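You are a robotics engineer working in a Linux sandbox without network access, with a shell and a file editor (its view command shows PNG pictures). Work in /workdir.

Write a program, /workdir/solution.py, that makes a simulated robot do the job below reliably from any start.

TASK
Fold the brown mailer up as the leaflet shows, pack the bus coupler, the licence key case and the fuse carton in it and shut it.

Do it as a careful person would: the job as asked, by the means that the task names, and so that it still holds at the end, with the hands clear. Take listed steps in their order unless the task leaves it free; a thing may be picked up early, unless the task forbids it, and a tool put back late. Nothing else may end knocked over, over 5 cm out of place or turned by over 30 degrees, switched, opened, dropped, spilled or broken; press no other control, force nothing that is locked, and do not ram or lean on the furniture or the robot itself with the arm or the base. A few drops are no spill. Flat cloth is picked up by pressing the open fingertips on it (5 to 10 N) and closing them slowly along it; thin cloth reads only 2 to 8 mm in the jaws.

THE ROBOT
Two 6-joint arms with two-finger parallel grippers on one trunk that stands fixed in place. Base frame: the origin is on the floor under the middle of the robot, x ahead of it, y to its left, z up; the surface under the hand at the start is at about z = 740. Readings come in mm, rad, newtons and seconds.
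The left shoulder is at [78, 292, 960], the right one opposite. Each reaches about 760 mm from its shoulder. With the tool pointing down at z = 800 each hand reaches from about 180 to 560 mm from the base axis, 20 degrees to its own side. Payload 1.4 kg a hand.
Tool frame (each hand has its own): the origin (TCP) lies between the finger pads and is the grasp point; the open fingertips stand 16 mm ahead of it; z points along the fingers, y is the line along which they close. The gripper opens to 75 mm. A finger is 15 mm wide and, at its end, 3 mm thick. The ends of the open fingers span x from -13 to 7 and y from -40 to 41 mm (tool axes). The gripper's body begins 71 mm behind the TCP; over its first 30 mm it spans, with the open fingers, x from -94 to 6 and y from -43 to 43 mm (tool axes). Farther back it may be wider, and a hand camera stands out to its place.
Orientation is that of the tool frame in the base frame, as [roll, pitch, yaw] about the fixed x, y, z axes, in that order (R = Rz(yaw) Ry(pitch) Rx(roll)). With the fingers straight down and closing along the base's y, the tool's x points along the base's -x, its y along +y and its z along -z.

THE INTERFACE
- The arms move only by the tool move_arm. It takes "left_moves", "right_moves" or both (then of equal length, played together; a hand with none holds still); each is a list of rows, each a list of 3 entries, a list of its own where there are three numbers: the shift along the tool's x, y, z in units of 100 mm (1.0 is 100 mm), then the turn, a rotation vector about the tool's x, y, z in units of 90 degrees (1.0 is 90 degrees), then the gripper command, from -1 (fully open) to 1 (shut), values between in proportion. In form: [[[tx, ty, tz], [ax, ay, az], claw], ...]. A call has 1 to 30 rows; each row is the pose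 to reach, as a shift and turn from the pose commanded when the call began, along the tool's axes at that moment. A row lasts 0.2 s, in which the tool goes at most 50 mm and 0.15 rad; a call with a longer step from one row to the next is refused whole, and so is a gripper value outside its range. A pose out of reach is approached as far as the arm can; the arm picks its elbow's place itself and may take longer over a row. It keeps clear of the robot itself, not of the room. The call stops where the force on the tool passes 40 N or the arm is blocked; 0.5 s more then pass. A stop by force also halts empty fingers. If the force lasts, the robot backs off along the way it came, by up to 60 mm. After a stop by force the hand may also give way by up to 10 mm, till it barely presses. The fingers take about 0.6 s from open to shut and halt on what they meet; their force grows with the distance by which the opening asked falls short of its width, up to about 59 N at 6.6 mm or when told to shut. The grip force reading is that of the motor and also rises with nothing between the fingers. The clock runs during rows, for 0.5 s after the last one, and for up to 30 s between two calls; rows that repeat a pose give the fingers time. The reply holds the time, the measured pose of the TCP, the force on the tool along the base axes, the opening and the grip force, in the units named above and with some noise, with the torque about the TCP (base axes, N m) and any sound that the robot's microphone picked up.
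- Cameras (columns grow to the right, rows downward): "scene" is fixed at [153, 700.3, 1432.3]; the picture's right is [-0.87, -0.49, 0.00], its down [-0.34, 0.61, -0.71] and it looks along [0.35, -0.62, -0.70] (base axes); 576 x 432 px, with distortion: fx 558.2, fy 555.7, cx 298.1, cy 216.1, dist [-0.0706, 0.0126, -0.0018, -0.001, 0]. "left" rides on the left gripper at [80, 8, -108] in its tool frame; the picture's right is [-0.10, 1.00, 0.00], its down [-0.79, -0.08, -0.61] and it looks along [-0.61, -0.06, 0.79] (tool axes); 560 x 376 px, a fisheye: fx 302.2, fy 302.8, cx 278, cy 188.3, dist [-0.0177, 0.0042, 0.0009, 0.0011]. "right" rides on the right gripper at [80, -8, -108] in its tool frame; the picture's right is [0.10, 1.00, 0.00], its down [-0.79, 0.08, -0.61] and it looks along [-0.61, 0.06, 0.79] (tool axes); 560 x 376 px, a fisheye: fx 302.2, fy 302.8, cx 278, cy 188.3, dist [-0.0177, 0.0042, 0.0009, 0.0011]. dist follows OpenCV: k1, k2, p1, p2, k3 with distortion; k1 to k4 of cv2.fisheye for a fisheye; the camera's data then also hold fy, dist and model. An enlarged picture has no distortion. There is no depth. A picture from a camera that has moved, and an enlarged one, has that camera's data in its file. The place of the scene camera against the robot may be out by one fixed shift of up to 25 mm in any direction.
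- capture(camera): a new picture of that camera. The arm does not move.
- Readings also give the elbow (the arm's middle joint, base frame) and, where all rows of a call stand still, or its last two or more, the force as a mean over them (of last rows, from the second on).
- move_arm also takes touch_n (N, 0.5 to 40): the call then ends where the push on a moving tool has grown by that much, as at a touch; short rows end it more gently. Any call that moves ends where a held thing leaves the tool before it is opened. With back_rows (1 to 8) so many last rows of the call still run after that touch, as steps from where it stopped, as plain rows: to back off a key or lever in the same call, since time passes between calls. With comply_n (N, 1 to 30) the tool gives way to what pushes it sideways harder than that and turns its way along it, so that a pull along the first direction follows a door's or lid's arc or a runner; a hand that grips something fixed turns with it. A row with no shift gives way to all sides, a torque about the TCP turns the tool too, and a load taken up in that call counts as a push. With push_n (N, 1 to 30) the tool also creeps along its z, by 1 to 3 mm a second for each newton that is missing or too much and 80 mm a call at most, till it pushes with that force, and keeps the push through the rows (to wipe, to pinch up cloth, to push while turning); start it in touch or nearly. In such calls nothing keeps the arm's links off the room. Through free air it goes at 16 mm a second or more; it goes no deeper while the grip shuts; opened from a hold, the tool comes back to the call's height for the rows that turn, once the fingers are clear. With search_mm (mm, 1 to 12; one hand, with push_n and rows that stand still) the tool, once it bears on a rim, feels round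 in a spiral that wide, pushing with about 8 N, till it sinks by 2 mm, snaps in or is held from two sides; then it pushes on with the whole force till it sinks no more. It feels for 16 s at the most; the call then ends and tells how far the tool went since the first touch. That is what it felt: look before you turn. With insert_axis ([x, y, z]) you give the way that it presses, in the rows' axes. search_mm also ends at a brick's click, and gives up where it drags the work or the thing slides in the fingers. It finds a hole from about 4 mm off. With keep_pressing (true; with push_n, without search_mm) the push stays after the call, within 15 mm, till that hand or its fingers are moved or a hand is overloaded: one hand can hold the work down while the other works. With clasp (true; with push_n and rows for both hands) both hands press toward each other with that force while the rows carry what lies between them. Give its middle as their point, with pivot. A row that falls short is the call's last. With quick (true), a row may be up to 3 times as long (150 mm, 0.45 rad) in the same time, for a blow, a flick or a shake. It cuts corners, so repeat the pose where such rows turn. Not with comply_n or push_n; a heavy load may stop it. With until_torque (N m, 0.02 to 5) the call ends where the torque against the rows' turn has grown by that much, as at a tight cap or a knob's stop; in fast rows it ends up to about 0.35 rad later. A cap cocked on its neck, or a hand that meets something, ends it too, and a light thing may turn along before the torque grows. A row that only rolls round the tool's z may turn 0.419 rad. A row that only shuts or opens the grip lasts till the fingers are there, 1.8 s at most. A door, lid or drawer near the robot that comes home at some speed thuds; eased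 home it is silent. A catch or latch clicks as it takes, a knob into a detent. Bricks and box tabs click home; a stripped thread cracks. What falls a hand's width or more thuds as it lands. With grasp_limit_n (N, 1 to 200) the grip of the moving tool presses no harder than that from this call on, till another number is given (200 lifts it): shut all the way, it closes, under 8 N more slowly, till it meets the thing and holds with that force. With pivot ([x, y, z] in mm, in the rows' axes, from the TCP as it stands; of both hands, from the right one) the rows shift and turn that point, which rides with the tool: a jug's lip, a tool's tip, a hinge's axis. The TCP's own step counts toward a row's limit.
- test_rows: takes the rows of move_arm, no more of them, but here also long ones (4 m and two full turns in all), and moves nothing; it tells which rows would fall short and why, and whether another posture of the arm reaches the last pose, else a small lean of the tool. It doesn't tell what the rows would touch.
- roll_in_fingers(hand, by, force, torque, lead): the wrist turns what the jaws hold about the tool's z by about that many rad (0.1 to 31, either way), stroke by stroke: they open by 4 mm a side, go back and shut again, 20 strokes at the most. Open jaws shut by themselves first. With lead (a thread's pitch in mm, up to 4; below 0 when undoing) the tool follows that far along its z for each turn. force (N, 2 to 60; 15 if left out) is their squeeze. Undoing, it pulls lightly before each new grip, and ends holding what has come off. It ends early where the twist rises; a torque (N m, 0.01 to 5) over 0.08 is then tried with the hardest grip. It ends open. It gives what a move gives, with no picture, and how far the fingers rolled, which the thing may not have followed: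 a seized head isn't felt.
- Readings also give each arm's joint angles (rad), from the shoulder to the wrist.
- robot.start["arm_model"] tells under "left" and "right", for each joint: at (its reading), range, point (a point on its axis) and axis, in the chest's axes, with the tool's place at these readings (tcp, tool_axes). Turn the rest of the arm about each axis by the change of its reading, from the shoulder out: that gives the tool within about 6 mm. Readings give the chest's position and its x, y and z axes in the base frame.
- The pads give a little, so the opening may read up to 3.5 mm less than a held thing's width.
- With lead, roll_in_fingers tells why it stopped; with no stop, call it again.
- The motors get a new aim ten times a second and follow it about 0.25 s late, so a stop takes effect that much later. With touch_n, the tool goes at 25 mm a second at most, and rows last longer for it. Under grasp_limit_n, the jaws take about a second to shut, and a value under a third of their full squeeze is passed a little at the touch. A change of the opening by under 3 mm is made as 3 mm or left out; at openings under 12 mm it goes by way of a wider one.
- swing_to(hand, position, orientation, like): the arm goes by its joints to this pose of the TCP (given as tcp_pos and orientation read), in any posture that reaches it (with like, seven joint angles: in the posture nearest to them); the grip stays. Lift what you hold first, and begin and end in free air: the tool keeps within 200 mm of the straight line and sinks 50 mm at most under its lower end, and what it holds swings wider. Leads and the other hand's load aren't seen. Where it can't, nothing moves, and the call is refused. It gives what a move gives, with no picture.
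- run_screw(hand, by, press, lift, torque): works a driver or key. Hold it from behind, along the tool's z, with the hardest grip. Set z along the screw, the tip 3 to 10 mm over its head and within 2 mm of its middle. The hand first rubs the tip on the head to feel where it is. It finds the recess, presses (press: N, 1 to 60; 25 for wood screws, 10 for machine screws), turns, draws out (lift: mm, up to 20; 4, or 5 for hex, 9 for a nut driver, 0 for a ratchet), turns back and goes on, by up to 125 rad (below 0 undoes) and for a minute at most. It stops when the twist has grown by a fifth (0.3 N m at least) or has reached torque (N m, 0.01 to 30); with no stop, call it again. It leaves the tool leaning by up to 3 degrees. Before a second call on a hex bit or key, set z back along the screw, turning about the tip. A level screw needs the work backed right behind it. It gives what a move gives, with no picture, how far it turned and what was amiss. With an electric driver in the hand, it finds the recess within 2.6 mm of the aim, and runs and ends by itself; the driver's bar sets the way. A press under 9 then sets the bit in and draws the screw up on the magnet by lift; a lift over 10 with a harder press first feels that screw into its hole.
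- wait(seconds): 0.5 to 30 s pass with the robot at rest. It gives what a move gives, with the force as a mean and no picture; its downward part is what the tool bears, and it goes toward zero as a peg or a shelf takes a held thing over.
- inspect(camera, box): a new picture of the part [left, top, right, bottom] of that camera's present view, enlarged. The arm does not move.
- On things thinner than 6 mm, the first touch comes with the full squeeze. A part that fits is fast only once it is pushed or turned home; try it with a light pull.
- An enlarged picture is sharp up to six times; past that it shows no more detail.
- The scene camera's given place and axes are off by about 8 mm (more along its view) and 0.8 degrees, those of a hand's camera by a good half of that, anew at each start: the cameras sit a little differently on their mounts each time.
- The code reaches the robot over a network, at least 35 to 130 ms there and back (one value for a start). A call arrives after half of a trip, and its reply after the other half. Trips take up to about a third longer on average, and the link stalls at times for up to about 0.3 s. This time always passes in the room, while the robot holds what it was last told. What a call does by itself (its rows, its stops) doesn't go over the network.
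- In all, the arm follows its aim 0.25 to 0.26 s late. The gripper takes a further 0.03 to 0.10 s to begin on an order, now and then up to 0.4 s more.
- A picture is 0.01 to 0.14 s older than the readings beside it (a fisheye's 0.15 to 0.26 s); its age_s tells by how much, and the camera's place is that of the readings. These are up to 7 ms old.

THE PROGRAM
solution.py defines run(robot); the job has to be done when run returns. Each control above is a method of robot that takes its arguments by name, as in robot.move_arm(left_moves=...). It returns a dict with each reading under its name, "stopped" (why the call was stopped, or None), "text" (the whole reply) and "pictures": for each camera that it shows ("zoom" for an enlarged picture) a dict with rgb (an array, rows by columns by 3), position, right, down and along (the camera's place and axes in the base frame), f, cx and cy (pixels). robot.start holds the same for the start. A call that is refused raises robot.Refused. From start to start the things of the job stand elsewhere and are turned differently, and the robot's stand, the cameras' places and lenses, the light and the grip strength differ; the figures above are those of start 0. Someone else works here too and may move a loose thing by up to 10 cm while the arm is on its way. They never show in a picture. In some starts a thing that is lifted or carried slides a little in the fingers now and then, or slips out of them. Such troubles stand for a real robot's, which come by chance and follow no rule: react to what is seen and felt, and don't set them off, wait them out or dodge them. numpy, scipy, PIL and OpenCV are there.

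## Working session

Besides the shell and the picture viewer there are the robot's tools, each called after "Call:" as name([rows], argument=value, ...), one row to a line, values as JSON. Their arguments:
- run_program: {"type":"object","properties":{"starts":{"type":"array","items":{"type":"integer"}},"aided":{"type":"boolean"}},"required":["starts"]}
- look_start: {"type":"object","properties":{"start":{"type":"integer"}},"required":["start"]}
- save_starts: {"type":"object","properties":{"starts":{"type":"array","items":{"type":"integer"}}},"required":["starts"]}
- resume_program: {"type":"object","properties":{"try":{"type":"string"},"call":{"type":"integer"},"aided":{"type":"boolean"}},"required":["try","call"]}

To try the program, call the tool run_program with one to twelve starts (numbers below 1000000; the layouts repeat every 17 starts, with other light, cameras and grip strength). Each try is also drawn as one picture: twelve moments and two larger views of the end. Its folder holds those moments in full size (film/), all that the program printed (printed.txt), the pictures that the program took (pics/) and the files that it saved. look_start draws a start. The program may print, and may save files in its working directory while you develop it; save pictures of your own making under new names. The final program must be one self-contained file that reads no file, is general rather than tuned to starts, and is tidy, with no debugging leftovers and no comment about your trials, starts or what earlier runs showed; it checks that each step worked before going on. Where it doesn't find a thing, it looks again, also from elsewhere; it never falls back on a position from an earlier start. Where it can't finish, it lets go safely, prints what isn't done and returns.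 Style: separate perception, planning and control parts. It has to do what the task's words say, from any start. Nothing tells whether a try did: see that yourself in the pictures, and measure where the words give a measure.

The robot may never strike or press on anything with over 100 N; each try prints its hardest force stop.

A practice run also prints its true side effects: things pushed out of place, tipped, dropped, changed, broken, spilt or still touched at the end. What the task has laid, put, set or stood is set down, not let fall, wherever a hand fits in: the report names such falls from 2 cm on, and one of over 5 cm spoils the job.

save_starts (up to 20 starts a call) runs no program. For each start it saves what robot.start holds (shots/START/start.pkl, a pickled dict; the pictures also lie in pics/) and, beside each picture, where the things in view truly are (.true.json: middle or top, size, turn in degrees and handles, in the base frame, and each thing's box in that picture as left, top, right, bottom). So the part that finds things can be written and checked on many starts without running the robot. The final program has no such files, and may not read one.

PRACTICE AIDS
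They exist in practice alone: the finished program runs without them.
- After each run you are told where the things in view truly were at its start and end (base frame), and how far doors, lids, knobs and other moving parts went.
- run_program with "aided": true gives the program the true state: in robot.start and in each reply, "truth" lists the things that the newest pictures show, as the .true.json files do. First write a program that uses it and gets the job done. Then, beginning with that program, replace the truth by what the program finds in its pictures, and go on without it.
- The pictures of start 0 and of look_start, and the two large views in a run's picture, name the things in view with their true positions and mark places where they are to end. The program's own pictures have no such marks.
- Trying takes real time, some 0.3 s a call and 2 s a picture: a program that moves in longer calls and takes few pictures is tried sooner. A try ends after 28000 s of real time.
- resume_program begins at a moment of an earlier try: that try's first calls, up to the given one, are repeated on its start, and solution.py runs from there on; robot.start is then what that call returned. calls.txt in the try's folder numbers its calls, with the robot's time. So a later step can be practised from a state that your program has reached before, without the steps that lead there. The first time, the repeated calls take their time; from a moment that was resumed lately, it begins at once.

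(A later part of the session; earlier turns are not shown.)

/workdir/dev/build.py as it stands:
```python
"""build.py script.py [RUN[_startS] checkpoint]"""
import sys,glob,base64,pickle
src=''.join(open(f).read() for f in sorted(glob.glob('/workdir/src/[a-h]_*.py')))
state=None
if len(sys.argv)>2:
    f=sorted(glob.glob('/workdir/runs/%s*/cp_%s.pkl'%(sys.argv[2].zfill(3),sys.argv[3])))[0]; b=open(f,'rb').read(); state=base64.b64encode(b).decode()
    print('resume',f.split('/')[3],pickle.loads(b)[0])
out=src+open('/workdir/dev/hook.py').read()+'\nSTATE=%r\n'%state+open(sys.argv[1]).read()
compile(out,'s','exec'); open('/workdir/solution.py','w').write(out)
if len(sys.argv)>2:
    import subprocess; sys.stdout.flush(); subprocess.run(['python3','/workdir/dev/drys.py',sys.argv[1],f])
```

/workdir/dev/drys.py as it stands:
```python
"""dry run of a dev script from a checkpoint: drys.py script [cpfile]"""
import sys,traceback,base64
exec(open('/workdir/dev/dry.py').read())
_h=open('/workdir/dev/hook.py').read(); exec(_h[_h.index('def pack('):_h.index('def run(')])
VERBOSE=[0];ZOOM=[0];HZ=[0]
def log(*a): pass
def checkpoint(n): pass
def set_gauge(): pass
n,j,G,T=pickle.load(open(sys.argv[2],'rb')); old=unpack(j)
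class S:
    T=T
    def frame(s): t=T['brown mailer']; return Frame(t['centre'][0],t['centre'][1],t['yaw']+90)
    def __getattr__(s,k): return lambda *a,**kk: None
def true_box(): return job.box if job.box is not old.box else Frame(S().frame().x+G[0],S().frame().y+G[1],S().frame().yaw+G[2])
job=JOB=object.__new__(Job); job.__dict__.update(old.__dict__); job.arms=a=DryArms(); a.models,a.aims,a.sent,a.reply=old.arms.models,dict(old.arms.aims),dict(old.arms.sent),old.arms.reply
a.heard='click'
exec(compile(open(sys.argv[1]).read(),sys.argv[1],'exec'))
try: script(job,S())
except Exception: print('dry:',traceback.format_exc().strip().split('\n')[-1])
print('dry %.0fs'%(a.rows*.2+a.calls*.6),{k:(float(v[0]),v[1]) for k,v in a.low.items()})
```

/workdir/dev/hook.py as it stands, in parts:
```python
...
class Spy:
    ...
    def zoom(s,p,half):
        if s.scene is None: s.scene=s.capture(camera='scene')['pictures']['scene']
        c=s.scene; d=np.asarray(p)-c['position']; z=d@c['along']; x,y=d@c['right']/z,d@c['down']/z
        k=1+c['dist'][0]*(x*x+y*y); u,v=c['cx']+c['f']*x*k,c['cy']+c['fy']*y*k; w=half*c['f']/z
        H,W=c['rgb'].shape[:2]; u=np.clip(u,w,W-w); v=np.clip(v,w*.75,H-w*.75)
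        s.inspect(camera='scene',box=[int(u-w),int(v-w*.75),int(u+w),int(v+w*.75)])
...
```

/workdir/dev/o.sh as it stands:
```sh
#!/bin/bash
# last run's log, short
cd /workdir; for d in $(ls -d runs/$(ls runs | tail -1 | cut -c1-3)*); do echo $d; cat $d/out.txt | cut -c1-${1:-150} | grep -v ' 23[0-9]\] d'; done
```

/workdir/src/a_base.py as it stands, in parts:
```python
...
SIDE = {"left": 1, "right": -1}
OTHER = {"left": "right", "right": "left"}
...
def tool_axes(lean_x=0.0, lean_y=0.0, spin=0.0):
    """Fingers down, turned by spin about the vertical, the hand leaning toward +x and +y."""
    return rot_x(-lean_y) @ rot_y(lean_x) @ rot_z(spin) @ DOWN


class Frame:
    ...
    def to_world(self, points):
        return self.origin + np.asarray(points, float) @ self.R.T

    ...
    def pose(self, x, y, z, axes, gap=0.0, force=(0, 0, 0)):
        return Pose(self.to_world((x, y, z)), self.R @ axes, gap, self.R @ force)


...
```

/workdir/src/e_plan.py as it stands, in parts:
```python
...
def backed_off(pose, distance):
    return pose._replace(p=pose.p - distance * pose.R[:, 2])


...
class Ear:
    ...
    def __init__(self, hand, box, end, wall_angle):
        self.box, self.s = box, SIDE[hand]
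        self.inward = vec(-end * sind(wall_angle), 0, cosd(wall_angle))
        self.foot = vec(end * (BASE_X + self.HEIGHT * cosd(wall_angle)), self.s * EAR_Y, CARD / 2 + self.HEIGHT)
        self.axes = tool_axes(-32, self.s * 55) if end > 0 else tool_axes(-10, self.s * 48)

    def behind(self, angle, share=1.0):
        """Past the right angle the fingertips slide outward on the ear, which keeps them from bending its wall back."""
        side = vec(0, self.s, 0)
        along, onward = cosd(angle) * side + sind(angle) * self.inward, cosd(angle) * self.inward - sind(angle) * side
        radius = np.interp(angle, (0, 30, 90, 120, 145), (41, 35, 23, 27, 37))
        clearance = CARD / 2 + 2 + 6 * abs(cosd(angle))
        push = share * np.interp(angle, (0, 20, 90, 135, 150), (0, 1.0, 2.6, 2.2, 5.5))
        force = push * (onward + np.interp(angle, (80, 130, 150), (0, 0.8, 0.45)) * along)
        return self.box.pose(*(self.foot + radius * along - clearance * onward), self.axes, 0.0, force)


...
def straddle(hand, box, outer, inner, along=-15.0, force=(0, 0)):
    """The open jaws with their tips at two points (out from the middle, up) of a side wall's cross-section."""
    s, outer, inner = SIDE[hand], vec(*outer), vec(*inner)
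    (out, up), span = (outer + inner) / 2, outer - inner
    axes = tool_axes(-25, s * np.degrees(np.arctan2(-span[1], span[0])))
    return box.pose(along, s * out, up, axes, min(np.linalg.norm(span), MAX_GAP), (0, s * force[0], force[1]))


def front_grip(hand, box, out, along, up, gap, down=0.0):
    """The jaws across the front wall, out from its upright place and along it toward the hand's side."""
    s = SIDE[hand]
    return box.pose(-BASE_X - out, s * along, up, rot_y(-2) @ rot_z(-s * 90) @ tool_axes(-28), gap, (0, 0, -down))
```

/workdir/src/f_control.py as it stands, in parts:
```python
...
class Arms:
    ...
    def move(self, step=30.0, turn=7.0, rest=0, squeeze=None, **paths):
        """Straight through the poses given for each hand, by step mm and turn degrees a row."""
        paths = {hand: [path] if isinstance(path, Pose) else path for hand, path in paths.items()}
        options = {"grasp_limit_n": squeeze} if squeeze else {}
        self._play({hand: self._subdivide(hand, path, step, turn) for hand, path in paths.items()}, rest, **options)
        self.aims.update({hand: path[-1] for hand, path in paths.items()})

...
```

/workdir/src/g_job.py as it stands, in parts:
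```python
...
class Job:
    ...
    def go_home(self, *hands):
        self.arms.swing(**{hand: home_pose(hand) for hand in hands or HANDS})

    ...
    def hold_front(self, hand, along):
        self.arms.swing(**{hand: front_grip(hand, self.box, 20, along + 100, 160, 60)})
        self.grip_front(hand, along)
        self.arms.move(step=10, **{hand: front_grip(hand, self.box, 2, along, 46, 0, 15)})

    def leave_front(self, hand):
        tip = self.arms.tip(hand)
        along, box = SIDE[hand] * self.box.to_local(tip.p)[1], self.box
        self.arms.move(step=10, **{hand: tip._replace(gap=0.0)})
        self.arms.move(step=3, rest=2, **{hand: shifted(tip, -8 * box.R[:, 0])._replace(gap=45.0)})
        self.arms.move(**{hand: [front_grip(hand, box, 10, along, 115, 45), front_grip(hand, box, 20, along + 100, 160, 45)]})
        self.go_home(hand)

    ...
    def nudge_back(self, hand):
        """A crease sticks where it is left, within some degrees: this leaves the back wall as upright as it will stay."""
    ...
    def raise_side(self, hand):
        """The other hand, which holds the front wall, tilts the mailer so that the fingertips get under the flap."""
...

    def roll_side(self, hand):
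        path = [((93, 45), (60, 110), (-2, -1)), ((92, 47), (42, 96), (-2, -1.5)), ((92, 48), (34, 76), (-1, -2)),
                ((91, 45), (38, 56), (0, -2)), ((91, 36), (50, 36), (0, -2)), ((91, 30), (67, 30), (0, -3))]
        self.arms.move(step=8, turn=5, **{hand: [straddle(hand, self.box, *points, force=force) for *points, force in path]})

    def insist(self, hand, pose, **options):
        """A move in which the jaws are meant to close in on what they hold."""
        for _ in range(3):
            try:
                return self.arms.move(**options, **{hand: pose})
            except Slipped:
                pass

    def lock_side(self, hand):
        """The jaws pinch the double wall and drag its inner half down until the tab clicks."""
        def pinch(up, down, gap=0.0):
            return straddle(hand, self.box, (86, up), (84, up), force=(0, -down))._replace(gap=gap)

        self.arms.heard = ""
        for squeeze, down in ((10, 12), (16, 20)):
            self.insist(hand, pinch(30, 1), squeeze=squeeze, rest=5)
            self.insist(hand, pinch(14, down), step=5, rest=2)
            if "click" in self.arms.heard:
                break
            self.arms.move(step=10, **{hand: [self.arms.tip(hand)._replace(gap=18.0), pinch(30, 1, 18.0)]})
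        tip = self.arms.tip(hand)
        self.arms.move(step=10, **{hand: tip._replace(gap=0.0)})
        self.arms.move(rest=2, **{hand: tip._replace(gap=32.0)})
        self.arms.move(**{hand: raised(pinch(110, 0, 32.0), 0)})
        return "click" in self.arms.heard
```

Call:
resume_program(try="066_start4", call=198, aided=true)

```text
start 4: the program ran to its end; ended at 497 s after 11 calls; force stops 0; side effects: parcel box front is still touched; picture: runs/067_start4/film.png
truly, at the start (base frame, mm): brown mailer middle [416.0, 20.0, 741.0], turned -101.0 degrees; bus coupler middle [386.0, -275.0, 748.0], turned 7.0 degrees; brown mailer inside top [420.0, 19.0, 743.0], turned -101.0 degrees; licence key case middle [608.0, -228.0, 748.0], turned -155.0 degrees; fuse carton middle [596.0, 397.0, 748.0], turned 22.0 degrees; brown mailer right front ear middle [311.0, -70.0, 741.0], turned to -0.0 degrees (shut 90.0, open 0.0); brown mailer right wall top middle [385.0, -140.0, 741.0], turned to -0.0 degrees (shut 90.0, open 0.0); brown mailer right inner wall middle [378.0, -177.0, 741.0], turned to -0.0 degrees (shut 90.0, open 0.0); brown mailer right outer wall middle [392.0, -102.0, 741.0], turned to -0.0 degrees (shut 90.0, open 0.0); brown mailer left front ear middle [353.0, 142.0, 741.0], turned to -0.0 degrees (shut 90.0, open 0.0); brown mailer front wall middle [331.0, 36.0, 741.0], turned to 0.0 degrees (shut 90.0, open 0.0); brown mailer right back ear middle [479.0, -102.0, 741.0], turned to 0.0 degrees (shut 90.0, open 0.0); brown mailer left outer wall middle [440.0, 141.0, 741.0], turned to -0.0 degrees (shut 90.0, open 0.0); brown mailer left wall top middle [447.0, 180.0, 741.0], turned to -0.0 degrees (shut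 90.0, open 0.0); brown mailer back wall middle [502.0, 3.0, 741.0], turned to -0.0 degrees (shut 90.0, open 0.0); brown mailer left inner wall middle [454.0, 217.0, 741.0], turned to -0.0 degrees (shut 90.0, open 0.0)
truly, at the end (base frame, mm): brown mailer middle [409.0, -5.0, 742.0], turned -91.0 degrees; bus coupler middle [386.0, -275.0, 748.0], turned 7.0 degrees; licence key case middle [608.0, -228.0, 748.0], turned -155.0 degrees; fuse carton middle [596.0, 397.0, 748.0], turned 22.0 degrees; brown mailer right front ear middle [377.0, -84.0, 776.0], turned to 101.8 degrees (shut 90.0, open 0.0); brown mailer front wall middle [356.0, -4.0, 777.0], turned to 87.4 degrees (shut 90.0, open 0.0); brown mailer left inner wall middle [410.0, 97.0, 822.0], turned to 44.2 degrees (shut 90.0, open 0.0); brown mailer left front ear middle [380.0, 81.0, 777.0], turned to 89.4 degrees (shut 90.0, open 0.0); brown mailer left wall top middle [411.0, 127.0, 800.0], turned to 52.5 degrees (shut 90.0, open 0.0); brown mailer right back ear middle [443.0, -90.0, 779.0], turned to 88.8 degrees (shut 90.0, open 0.0); brown mailer left outer wall middle [411.0, 106.0, 769.0], turned to 51.4 degrees (shut 90.0, open 0.0); brown mailer right outer wall middle [407.0, -129.0, 742.0], turned to 0.7 degrees (shut 90.0, open 0.0); brown mailer left back ear middle [445.0, 81.0, 779.0], turned to 86.3 degrees (shut 90.0, open 0.0); brown mailer back wall middle [467.0, -5.0, 777.0], turned to 79.6 degrees (shut 90.0, open 0.0); brown mailer right wall top middle [407.0, -167.0, 742.0], turned to 0.2 degrees (shut 90.0, open 0.0); brown mailer left lid wing middle [484.0, 97.0, 860.0], turned to -0.8 degrees (shut 90.0, open 0.0)
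truly, parts that move: brown mailer right front ear turns from 90 (shut) to 0 (open) degrees: -0 at the start, -0 to 101.8 on the way, 101.8 at the end; brown mailer right wall top turns from 90 (shut) to 0 (open) degrees: -0 at the start, -0 to 0.2 on the way, 0.2 at the end; brown mailer right inner wall turns from 90 (shut) to 0 (open) degrees: -0 at the start, -0 to -0 on the way, -0 at the end; brown mailer right outer wall turns from 90 (shut) to 0 (open) degrees: -0 at the start, -0 to 0.7 on the way, 0.7 at the end; brown mailer left front ear turns from 90 (shut) to 0 (open) degrees: -0 at the start, -0 to 101.9 on the way, 89.4 at the end; brown mailer front wall turns from 90 (shut) to 0 (open) degrees: 0 at the start, 0 to 87.5 on the way, 87.4 at the end; brown mailer right back ear turns from 90 (shut) to 0 (open) degrees: 0 at the start, 0 to 88.8 on the way, 88.8 at the end; brown mailer left outer wall turns from 90 (shut) to 0 (open) degrees: -0 at the start, -0 to 90.4 on the way, 51.4 at the end
```

```bash
cd /workdir; dev/o.sh 190
```

```text
runs/067_start4
199 l [23 79 27] d[-5 -6 -3] F[1.  1.2 0.5] g0/24 | B=84 F=87 lbe=90 lfe=92 liw=73 low=90 rbe=89 rfe=102 | [6 1 1] 1
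6.4
200 l [23 79 26] d[-5 -6  6] F[ 5.6 -0.  -8.5] g0/24 | B=84 F=87 lbe=90 lfe=92 liw=74 low=90 rbe=89 rfe=102 | [6 1 1] 1
201 l [25 79 23] d[-3 -6  9] F[  6.3  -0.4 -11.8] g0/24 | B=84 F=87 lbe=90 lfe=92 liw=75 low=90 rbe=89 rfe=102 | [6 1 1] 1
202 l [25 78 20] d[-3 -7  8] F[  5.6  -0.4 -15.1] g0/25 | B=84 F=87 lbe=91 lfe=92 liw=76 low=90 rbe=89 rfe=102 | [6 1 1] 1
203 l [24 79 17] d[-4 -6  5] F[  5.4  -0.6 -20.1] g0/25 | B=84 F=87 lbe=90 lfe=92 liw=77 low=90 rbe=89 rfe=102 | [6 1 1] 1
204 l [21 82 13] d[-7 -3  1] F[  4.3  -0.3 -24.8] g0/25 | B=84 F=87 lbe=89 lfe=92 liw=75 low=90 rbe=89 rfe=102 | [6 1 1] 1
207 l [27 78 20] d[ 6 -4  7] F[ 0.7 -0.  -2. ] g0/25 | B=84 F=87 lbe=89 lfe=91 liw=76 low=90 lwt=89 rbe=89 rfe=102 | [6 1 1] 1
208 l [27 76 21] d[ 6 -6  8] F[ 1.   0.1 -2.3] g30/30 | B=84 F=87 lbe=89 lfe=89 liw=72 low=89 lwt=89 rbe=89 rfe=102 | [6 1 1] 1
209 l [-52  79  94] d[ 1 -1  0] F[-0.3  0.1  0.4] g30/30 | B=80 F=87 lbe=86 lfe=89 liw=44 low=51 lwt=52 rbe=89 rfe=102 | [5 1 2] 1
```

```bash
cd /workdir; cat > dev/s2.py <<'EOF'
def script(job,spy):
    VERBOSE[0]=True; hand='left'; arms=job.arms
    def P(x,z,g,lean,down=0,roll=0,y=85): return job.box.pose(x,y,z,tool_axes(lean,roll),g,(0,0,-down))
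    job.insist(hand,P(28,32,13,-44,roll=-2,y=84),rest=4)
    job.insist(hand,P(28,30,0,-44,roll=-2),squeeze=10,rest=6); log(arms.reply['left_grip_force'])
    for z,d in((20,2),(14,4),(12,8),(12,14),(12,20)):
        job.insist(hand,P(28,z,0,-44,d,roll=-2),step=5,rest=1)
        if 'click' in arms.heard: break
    spy.zoom(job.box.to_world((0,60,50)),110)
    if 'click' not in arms.heard: job.insist(hand,P(28,12,13,-44,20,roll=-2),step=5,rest=3)
    tip=arms.tip(hand)
    arms.move(step=10, **{hand: tip._replace(gap=arms.aims[hand].gap)})
    arms.move(rest=2, **{hand: tip._replace(gap=30.0)})
    arms.move(**{hand: backed_off(tip._replace(gap=30.0),110)})
EOF
cd dev; python3 build.py s2.py 066 half
```

```text
resume 066_start4 198
dry 9s {}
```

Call:
resume_program(try="066_start4", call=198, aided=true)

```text
start 4: the program ran to its end; ended at 502 s after 14 calls; force stops 0; side effects: parcel box front is still touched; picture: runs/068_start4/film.png
truly, at the start (base frame, mm): brown mailer middle [416.0, 20.0, 741.0], turned -101.0 degrees; bus coupler middle [386.0, -275.0, 748.0], turned 7.0 degrees; brown mailer inside top [420.0, 19.0, 743.0], turned -101.0 degrees; licence key case middle [608.0, -228.0, 748.0], turned -155.0 degrees; fuse carton middle [596.0, 397.0, 748.0], turned 22.0 degrees; brown mailer right front ear middle [311.0, -70.0, 741.0], turned to -0.0 degrees (shut 90.0, open 0.0); brown mailer right wall top middle [385.0, -140.0, 741.0], turned to -0.0 degrees (shut 90.0, open 0.0); brown mailer right inner wall middle [378.0, -177.0, 741.0], turned to -0.0 degrees (shut 90.0, open 0.0); brown mailer right outer wall middle [392.0, -102.0, 741.0], turned to -0.0 degrees (shut 90.0, open 0.0); brown mailer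 left front ear middle [353.0, 142.0, 741.0], turned to -0.0 degrees (shut 90.0, open 0.0); brown mailer front wall middle [331.0, 36.0, 741.0], turned to 0.0 degrees (shut 90.0, open 0.0); brown mailer right back ear middle [479.0, -102.0, 741.0], turned to 0.0 degrees (shut 90.0, open 0.0); brown mailer left outer wall middle [440.0, 141.0, 741.0], turned to -0.0 degrees (shut 90.0, open 0.0); brown mailer left wall top middle [447.0, 180.0, 741.0], turned to -0.0 degrees (shut 90.0, open 0.0); brown mailer back wall middle [502.0, 3.0, 741.0], turned to -0.0 degrees (shut 90.0, open 0.0); brown mailer left inner wall middle [454.0, 217.0, 741.0], turned to -0.0 degrees (shut 90.0, open 0.0)
truly, at the end (base frame, mm): brown mailer middle [415.0, -8.0, 741.0], turned -92.0 degrees; bus coupler middle [386.0, -275.0, 748.0], turned 7.0 degrees; brown mailer inside top [419.0, -8.0, 743.0], turned -92.0 degrees; licence key case middle [608.0, -228.0, 748.0], turned -155.0 degrees; fuse carton middle [596.0, 397.0, 748.0], turned 22.0 degrees; brown mailer right front ear middle [381.0, -87.0, 777.0], turned to 101.8 degrees (shut 90.0, open 0.0); brown mailer front wall middle [362.0, -6.0, 777.0], turned to 86.9 degrees (shut 90.0, open 0.0); brown mailer left wall top middle [419.0, 77.0, 812.0], turned to 91.9 degrees (shut 90.0, open 0.0); brown mailer left front ear middle [388.0, 78.0, 777.0], turned to 89.4 degrees (shut 90.0, open 0.0); brown mailer right back ear middle [444.0, -95.0, 778.0], turned to 88.8 degrees (shut 90.0, open 0.0); brown mailer left inner wall middle [419.0, 73.0, 778.0], turned to 87.5 degrees (shut 90.0, open 0.0); brown mailer left outer wall middle [419.0, 80.0, 777.0], turned to 89.6 degrees (shut 90.0, open 0.0); brown mailer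 right outer wall middle [410.0, -132.0, 742.0], turned to 0.5 degrees (shut 90.0, open 0.0); brown mailer left back ear middle [451.0, 76.0, 778.0], turned to 89.4 degrees (shut 90.0, open 0.0); brown mailer back wall middle [471.0, -10.0, 777.0], turned to 83.9 degrees (shut 90.0, open 0.0); brown mailer right wall top middle [409.0, -171.0, 742.0], turned to 0.2 degrees (shut 90.0, open 0.0)
truly, parts that move: brown mailer right front ear turns from 90 (shut) to 0 (open) degrees: -0 at the start, -0 to 101.8 on the way, 101.8 at the end; brown mailer right wall top turns from 90 (shut) to 0 (open) degrees: -0 at the start, -0 to 0.2 on the way, 0.2 at the end; brown mailer right inner wall turns from 90 (shut) to 0 (open) degrees: -0 at the start, -0 to -0 on the way, -0 at the end; brown mailer right outer wall turns from 90 (shut) to 0 (open) degrees: -0 at the start, -0 to 0.7 on the way, 0.5 at the end; brown mailer left front ear turns from 90 (shut) to 0 (open) degrees: -0 at the start, -0 to 101.9 on the way, 89.4 at the end; brown mailer front wall turns from 90 (shut) to 0 (open) degrees: 0 at the start, 0 to 87.5 on the way, 86.9 at the end; brown mailer right back ear turns from 90 (shut) to 0 (open) degrees: 0 at the start, 0 to 88.8 on the way, 88.8 at the end; brown mailer left outer wall turns from 90 (shut) to 0 (open) degrees: -0 at the start, -0 to 90.4 on the way, 89.6 at the end
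```

```bash
cd /workdir; dev/o.sh 190
```

```text
runs/068_start4
199 l [22 83 28] d[-6 -1 -4] F[0. 0. 0.] g13/13 | B=84 F=87 lbe=91 lfe=92 liw=107 low=90 rbe=89 rfe=102 | [7 0 1] -0 stopped in row 5 (left hand): the held thing left the tool; the commanded
200 l [23 83 28] d[-5 -1 -4] F[-0.   0.8  1.1] g13/13 | B=84 F=87 lbe=91 lfe=92 liw=107 low=90 rbe=89 rfe=102 | [7 0 2] -0
201 l [24 85 28] d[-4  0 -2] F[ 0.7  0.4 -0.2] g0/9 | B=84 F=87 lbe=90 lfe=90 liw=110 low=90 rbe=89 rfe=102 | [7 0 2] -0
30.5
202 l [26 83 27] d[-2 -2  7] F[ 5.4 -0.5 -8.4] g0/9 | B=84 F=87 lbe=90 lfe=90 liw=110 low=90 rbe=89 rfe=102 | [ 9 -1  2] -0
203 l [26 83 26] d[-2 -2 12] F[  8.1  -1.  -14.3] g0/9 | B=84 F=87 lbe=90 lfe=90 liw=110 low=90 rbe=89 rfe=102 | [10 -2  2] -0
204 l [26 83 25] d[-2 -2 13] F[  8.3  -1.2 -19. ] g0/9 | B=84 F=87 lbe=90 lfe=90 liw=110 low=90 rbe=89 rfe=102 | [10 -2  2] -0
205 l [26 84 23] d[-2 -1 11] F[  7.4  -1.4 -23.7] g0/9 | B=84 F=87 lbe=90 lfe=90 liw=109 low=90 rbe=89 rfe=102 | [11 -2  2] -1
206 l [23 86 17] d[-5  1  5] F[  5.   -1.1 -26.9] g0/9 | B=84 F=87 lbe=90 lfe=90 liw=106 low=90 rbe=89 rfe=102 | [12 -3  2] -1
209 l [19 85 12] d[-9  0  0] F[  4.8  -0.5 -25.4] g13/13 | B=84 F=87 lbe=89 lfe=89 liw=88 low=90 lwt=92 rbe=89 rfe=102 | [12 -2  2] -0 heard: click
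210 l [26 82 20] d[ 7 -4  8] F[ 1.4 -0.4 -2.8] g13/13 | B=84 F=87 lbe=89 lfe=89 liw=88 low=90 lwt=92 rbe=89 rfe=102 | [12 -2  1] -1
211 l [26 81 20] d[ 7 -5  8] F[ 1.   0.  -2.2] g30/30 | B=84 F=87 lbe=89 lfe=89 liw=88 low=90 lwt=92 rbe=89 rfe=102 | [12 -2  1] -1
212 l [-53  82  95] d[ 2 -2  1] F[-0.2  0.1  0.1] g30/30 | B=84 F=87 lbe=89 lfe=89 liw=88 low=90 lwt=92 rbe=89 rfe=102 | [11 -2  1] -0
```

```bash
cd /workdir
python3 - <<'EOF'
s=open('src/g_job.py').read()
a=s.index('    def roll_side(self, hand):')
s=s[:a]+'''    def roll_side(self, hand):
        path = [((93, 45), (60, 110), (-2, -1)), ((92, 47), (42, 96), (-2, -1.5)), ((92, 48), (34, 76), (-1, -2)),
                ((91, 45), (38, 56), (0, -2)), ((91, 36), (50, 36), (0, -2)), ((91, 30), (62, 30), (0, -2))]
        self.insist(hand, [straddle(hand, self.box, *points, force=force) for *points, force in path], step=8, turn=5)

    def insist(self, hand, path, **options):
        """A move in which the jaws are meant to close in on what they hold; the other hand keeps its hold."""
        arms, other = self.arms, OTHER[hand]
        hold = arms.aims[other]
        try:
            arms.move(**options, **{hand: path})
        except Slipped:
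            arms.move(**options, **{hand: path if isinstance(path, Pose) else path[-1], other: hold})

    def lock_side(self, hand):
        """The jaws bring the tab over its slot; the palm presses on the wall; it clicks home as the jaws ease off."""
        arms, box = self.arms, self.box
        arms.move(step=6, turn=4, **{hand: wall_pinch(hand, box, 30, 29, out=77)})
        arms.heard = ""
        for down in (16, 20, 22):
            self.insist(hand, wall_pinch(hand, box, 32, 13), squeeze=200, rest=4)
            self.insist(hand, wall_pinch(hand, box, 30, 0), squeeze=10, rest=5)
            self.insist(hand, [wall_pinch(hand, box, 20, 0, 2), wall_pinch(hand, box, 12, 0, down)], step=5)
            self.insist(hand, wall_pinch(hand, box, 12, 13, down), rest=4)
            if "click" in arms.heard:
                break
        self.insist(hand, wall_pinch(hand, box, 28, 13), step=10)
        arms.move(rest=2, squeeze=200, **{hand: wall_pinch(hand, box, 28, 30)})
        arms.move(**{hand: backed_off(wall_pinch(hand, box, 40, 30), 110)})
        return "click" in arms.heard
'''
open('src/g_job.py','w').write(s)
s=open('src/e_plan.py').read()
s=s.replace('''def front_grip(''','''def wall_pinch(hand, box, up, gap, down=0.0, out=85.0):
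    """The jaws across a side wall, leaning so far that the palm can come down on the wall's top."""
    s = SIDE[hand]
    return box.pose(28, s * out, up, tool_axes(-44, -s * 2), gap, (0, 0, -down))


def front_grip(''')
s=s.replace("(0, 20, 90, 135, 150), (0, 1.0, 2.6, 2.2, 5.5))","(0, 20, 90, 135, 150), (0, 1.0, 2.6, 2.2, 5.5 if self.end > 0 else 2.6))").replace("self.box, self.s = box, SIDE[hand]","self.box, self.s, self.end = box, SIDE[hand], end")
open('src/e_plan.py','w').write(s)
EOF
cat > dev/s2.py <<'EOF'
def script(job,spy):
    VERBOSE[0]=True
    log(job.lock_side('left')); VERBOSE[0]=False; job.go_home('left')
    job.leave_front('right'); job.box=true_box(); checkpoint('left')
    job.hold_front('left',40); job.box=true_box(); VERBOSE[0]=True
    job.nudge_back('right'); job.box=true_box()
    job.raise_side('right');job.box=true_box(); job.roll_side('right'); job.box=true_box(); log(job.lock_side('right')); job.go_home('right')
    job.leave_front('left'); job.box=true_box(); checkpoint('sides')
EOF
cd dev; python3 build.py s2.py 066 half
```

```text
resume 066_start4 198
dry 149s {}
```

Call:
resume_program(try="066_start4", call=198, aided=true)

```text
start 4: the program ran to its end; ended at 584 s after 43 calls; force stops 0; side effects: none; picture: runs/069_start4/film.png
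truly, at the start (base frame, mm): brown mailer middle [416.0, 20.0, 741.0], turned -101.0 degrees; bus coupler middle [386.0, -275.0, 748.0], turned 7.0 degrees; brown mailer inside top [420.0, 19.0, 743.0], turned -101.0 degrees; licence key case middle [608.0, -228.0, 748.0], turned -155.0 degrees; fuse carton middle [596.0, 397.0, 748.0], turned 22.0 degrees; brown mailer right front ear middle [311.0, -70.0, 741.0], turned to -0.0 degrees (shut 90.0, open 0.0); brown mailer right wall top middle [385.0, -140.0, 741.0], turned to -0.0 degrees (shut 90.0, open 0.0); brown mailer right inner wall middle [378.0, -177.0, 741.0], turned to -0.0 degrees (shut 90.0, open 0.0); brown mailer right outer wall middle [392.0, -102.0, 741.0], turned to -0.0 degrees (shut 90.0, open 0.0); brown mailer left front ear middle [353.0, 142.0, 741.0], turned to -0.0 degrees (shut 90.0, open 0.0); brown mailer front wall middle [331.0, 36.0, 741.0], turned to 0.0 degrees (shut 90.0, open 0.0); brown mailer right back ear middle [479.0, -102.0, 741.0], turned to 0.0 degrees (shut 90.0, open 0.0); brown mailer left outer wall middle [440.0, 141.0, 741.0], turned to -0.0 degrees (shut 90.0, open 0.0); brown mailer left wall top middle [447.0, 180.0, 741.0], turned to -0.0 degrees (shut 90.0, open 0.0); brown mailer back wall middle [502.0, 3.0, 741.0], turned to -0.0 degrees (shut 90.0, open 0.0); brown mailer left inner wall middle [454.0, 217.0, 741.0], turned to -0.0 degrees (shut 90.0, open 0.0)
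truly, at the end (base frame, mm): brown mailer middle [416.0, -1.0, 741.0], turned -90.0 degrees; bus coupler middle [383.0, -231.0, 748.0], turned 3.0 degrees; brown mailer inside top [420.0, -1.0, 743.0], turned -90.0 degrees; fuse carton middle [596.0, 397.0, 748.0], turned 22.0 degrees; earplugs middle [352.0, -510.0, 762.0], turned -90.0 degrees; brown mailer right lid wing middle [465.0, -105.0, 862.0], turned to -0.1 degrees (shut 90.0, open 0.0); brown mailer left lid wing middle [467.0, 101.0, 862.0], turned to -0.7 degrees (shut 90.0, open 0.0); brown mailer right wall top middle [415.0, -86.0, 812.0], turned to 92.9 degrees (shut 90.0, open 0.0); brown mailer left wall top middle [417.0, 84.0, 812.0], turned to 91.9 degrees (shut 90.0, open 0.0); brown mailer right front ear middle [385.0, -86.0, 777.0], turned to 89.4 degrees (shut 90.0, open 0.0); brown mailer left front ear middle [386.0, 84.0, 777.0], turned to 89.5 degrees (shut 90.0, open 0.0); brown mailer right outer wall middle [415.0, -90.0, 777.0], turned to 89.6 degrees (shut 90.0, open 0.0); brown mailer left outer wall middle [417.0, 87.0, 777.0], turned to 89.6 degrees (shut 90.0, open 0.0); brown mailer right inner wall middle [416.0, -83.0, 778.0], turned to 86.5 degrees (shut 90.0, open 0.0); folded blue t-shirt middle [518.0, -463.0, 768.0], turned -96.0 degrees; brown mailer left inner wall middle [417.0, 80.0, 778.0], turned to 87.5 degrees (shut 90.0, open 0.0)
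truly, parts that move: brown mailer right front ear turns from 90 (shut) to 0 (open) degrees: -0 at the start, -0 to 101.8 on the way, 89.4 at the end; brown mailer right wall top turns from 90 (shut) to 0 (open) degrees: -0 at the start, -0 to 98.7 on the way, 92.9 at the end; brown mailer right inner wall turns from 90 (shut) to 0 (open) degrees: -0 at the start, -0 to 111.2 on the way, 86.5 at the end; brown mailer right outer wall turns from 90 (shut) to 0 (open) degrees: -0 at the start, -0 to 90.3 on the way, 89.6 at the end; brown mailer left front ear turns from 90 (shut) to 0 (open) degrees: -0 at the start, -0 to 101.9 on the way, 89.5 at the end; brown mailer front wall turns from 90 (shut) to 0 (open) degrees: 0 at the start, 0 to 87.5 on the way, 87 at the end; brown mailer right back ear turns from 90 (shut) to 0 (open) degrees: 0 at the start, 0 to 90 on the way, 89.5 at the end; brown mailer left outer wall turns from 90 (shut) to 0 (open) degrees: -0 at the start, -0 to 90.4 on the way, 89.6 at the end
```

```bash
cd /workdir; dev/o.sh 170
```

```text
runs/069_start4
199 l [22 76 26] d[-6 -1 -4] F[ 1.2  0.5 -0. ] g29/29 | B=84 F=87 lbe=90 lfe=92 liw=67 low=90 rbe=89 rfe=102 | [6 1 2] 1
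200 l [23 83 28] d[-5 -2 -4] F[0. 0. 0.] g13/12 | B=84 F=87 lbe=90 lfe=92 liw=108 low=90 rbe=89 rfe=102 | [6 0 2] -0 stopped in row 4 (left hand): the held thing left the
201 l [24 84 28] d[-4 -1 -4] F[-0.3  0.7  1.5] g13/12 r [-57 -51  45] d[-1 -4 -1] F[  0.2   1.2 -15.3] g0/3 | B=84 F=87 lbe=90 lfe=91 liw=108 low=90 rbe=89 rfe=102 | [6 0
202 l [24 85 28] d[-4  0 -2] F[ 1.   0.4 -0.2] g0/9 | B=84 F=87 lbe=90 lfe=90 liw=111 low=90 rbe=89 rfe=102 | [6 0 1] -0
203 l [23 86 16] d[-5  1  4] F[  5.6  -1.1 -22.9] g0/10 | B=84 F=87 lbe=90 lfe=90 liw=88 low=90 rbe=89 rfe=102 | [7 0 1] -0 heard: click
204 l [23 85 16] d[-5  0  4] F[  5.7  -1.  -22.7] g13/13 | B=84 F=87 lbe=89 lfe=89 liw=87 low=90 rbe=89 rfe=102 | [7 0 1] -0
205 l [28 86 25] d[ 0  1 -3] F[-1.7  0.   2. ] g13/13 | B=84 F=87 lbe=89 lfe=89 liw=87 low=90 rbe=89 rfe=102 | [7 0 1] -0
206 l [27 86 25] d[-1  1 -3] F[-1.2 -0.1  1.6] g30/30 | B=84 F=87 lbe=89 lfe=89 liw=87 low=90 rbe=89 rfe=102 | [7 0 2] -0
207 l [-49  81 119] d[ 0 -1  0] F[-0.1 -0.   0.1] g30/30 | B=84 F=87 lbe=89 lfe=89 liw=87 low=90 rbe=89 rfe=102 | [7 0 2] -0
True
== checkpoint left call 212 t=509 (406.1, -5.4, -1.6 deg) (410.0, -5.0, -1.0 deg) lfe=89 liw=87 low=90 rbe=89 rfe=102
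217 r [  87 -149   65] d[-1 -2 -1] F[0.  0.8 0.5] | B=84 F=87 lbe=89 lfe=89 liw=87 low=90 rbe=89 rfe=102 | [4 1 2] 1
218 r [ 84 -63  29] d[-4 -1 -7] F[1.6 0.8 0.7] | B=84 F=87 lbe=89 lfe=89 liw=87 low=90 rbe=89 rfe=102 | [4 1 2] 1
219 r [ 86 -63  34] d[-3 -1 -2] F[0.6 0.6 0.5] | B=91 F=88 lbe=90 lfe=90 liw=87 low=90 rbe=89 rfe=102 | [4 0 2] -0
220 r [  87 -146   61] d[-2  1 -5] F[ 0.8 -0.7  1. ] | B=91 F=88 lbe=90 lfe=90 liw=87 low=90 rbe=89 | [4 0 2] -0
221 r [ -25 -277   78] d[ 0 -4 -2] F[ 2.7  2.3 -1.5] | B=91 F=88 lbe=90 lfe=90 liw=87 low=90 rbe=89 rfe=102 | [4 1 2] 1
222 l [-57  49  53] d[-1  1 -3] F[-0.5  0.3  1.9] g0/2 | B=91 F=87 lbe=90 lfe=90 liw=87 low=90 rfe=102 | [ 3  4 13] 2 tilt 7
223 r [ -21 -256   19] d[ 4 -3  9] F[ 3.3  4.6 -2.9] | B=91 F=87 lbe=90 lfe=90 liw=87 low=90 rfe=102 | [ 2  5 13] 2 tilt 7
224 r [ -25 -209   19] d[ 0 -1  9] F[ 3.6  4.7 -3.2] | B=91 F=87 lbe=90 lfe=90 liw=87 low=90 | [ 2  5 13] 2 tilt 7
225 l [-56  45  44] d[ 0  4 -2] F[ -0.5  -0.6 -14.4] g0/2 | B=91 F=88 lbe=90 lfe=90 liw=87 low=90 rfe=102 riw=4 row=8 rwt=5 | [6 5 2] 2
226 r [-25 -93 112] d[ 0  0 -2] F[1.1 1.8 0.8] | B=91 F=88 lbe=90 lfe=90 liw=87 low=90 rbe=89 rfe=102 riw=5 row=84 rwt=6 | [6 5 2] 2
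227 r [-17 -77  30] d[-2  0  0] F[ 0.4  0.6 -2.6] g29/29 | B=91 F=88 lbe=90 lfe=90 liw=87 low=90 rbe=90 rfe=94 riw=57 row=90 rwt=99 | [4 1 1] 1
228 r [ 13 -78  22] d[-15  -1  -8] F[ 3.7 -0.3 -1.6] g29/29 | B=91 F=87 lbe=90 lfe=90 liw=87 low=90 rbe=90 rfe=92 riw=63 row=90 rwt=98 | [6 2 1] 2
229 r [ 20 -84  26] d[-8  1 -6] F[0. 0. 0.] g13/14 | B=91 F=87 lbe=90 lfe=90 liw=87 low=90 rbe=90 rfe=90 riw=108 row=90 rwt=70 | [8 2 2] 3 stopped in row 4 (right hand): 
230 r [ 24 -86  28] d[-4 -1 -4] F[-0.3 -0.3  1.1] g13/14 l [-55  44  43] d[ 1  6 -3] F[ -0.7  -0.7 -14.2] g0/2 | B=91 F=87 lbe=90 lfe=90 liw=87 low=90 rbe=90 rfe=90 riw=1
231 r [ 24 -86  28] d[-4 -1 -2] F[ 0.9 -0.  -0.4] g0/9 | B=91 F=87 lbe=90 lfe=90 liw=87 low=90 rbe=90 rfe=90 riw=111 row=90 rwt=69 | [7 3 2] 2
232 r [ 22 -86  16] d[-6 -1  4] F[  6.8   1.8 -23.1] g0/10 | B=91 F=87 lbe=90 lfe=90 liw=87 low=90 rbe=90 rfe=90 riw=95 row=90 rwt=85 | [8 3 1] 2 heard: click
233 r [ 22 -85  15] d[-6  0  3] F[  6.2   1.6 -22.2] g13/13 | B=91 F=87 lbe=90 lfe=90 liw=88 low=90 rbe=90 rfe=89 riw=86 row=90 rwt=94 | [8 3 1] 2
234 r [ 27 -87  25] d[-1 -2 -3] F[-1.2 -0.2  1.9] g13/13 | B=91 F=87 lbe=90 lfe=90 liw=88 low=90 rbe=90 rfe=89 riw=86 row=90 rwt=93 | [8 3 2] 2
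235 r [ 28 -87  26] d[ 0 -2 -2] F[-1.  -0.3  1.6] g30/30 | B=91 F=87 lbe=90 lfe=90 liw=88 low=90 rbe=90 rfe=89 riw=86 row=90 rwt=93 | [8 3 2] 2
236 r [-45 -79 120] d[3 3 1] F[-0.4 -0.   0.8] g30/30 | B=91 F=87 lbe=90 lfe=90 liw=88 low=90 rfe=89 riw=86 row=90 rwt=93 | [8 3 2] 2
True
238 l [-54  41  46] d[ 2 -2  3] F[ 0.2 -0.1 -1.2] g0/2 | B=91 F=87 lbe=90 lfe=90 liw=88 low=90 rfe=89 riw=86 row=90 rwt=93 | [7 3 2] 2
239 l [-66  48  39] d[-3  4 -4] F[0.1 0.1 1.4] g45/45 | B=91 F=87 lbe=90 lfe=90 liw=88 low=90 rfe=89 riw=86 row=90 rwt=93 | [7 3 1] 2
240 l [-73 144 159] d[-1  0 -1] F[-0.1 -0.7  0.5] g45/45 | B=91 F=87 lbe=90 lfe=90 liw=88 low=90 rfe=89 riw=86 rwt=93 | [7 3 1] 2
== checkpoint sides call 241 t=584 (412.1, -1.4, -0.6 deg) (416.0, -1.0, 0.0 deg) lfe=90 liw=88 low=90 rbe=90 rfe=89 riw=86 row=90 rwt=93
```

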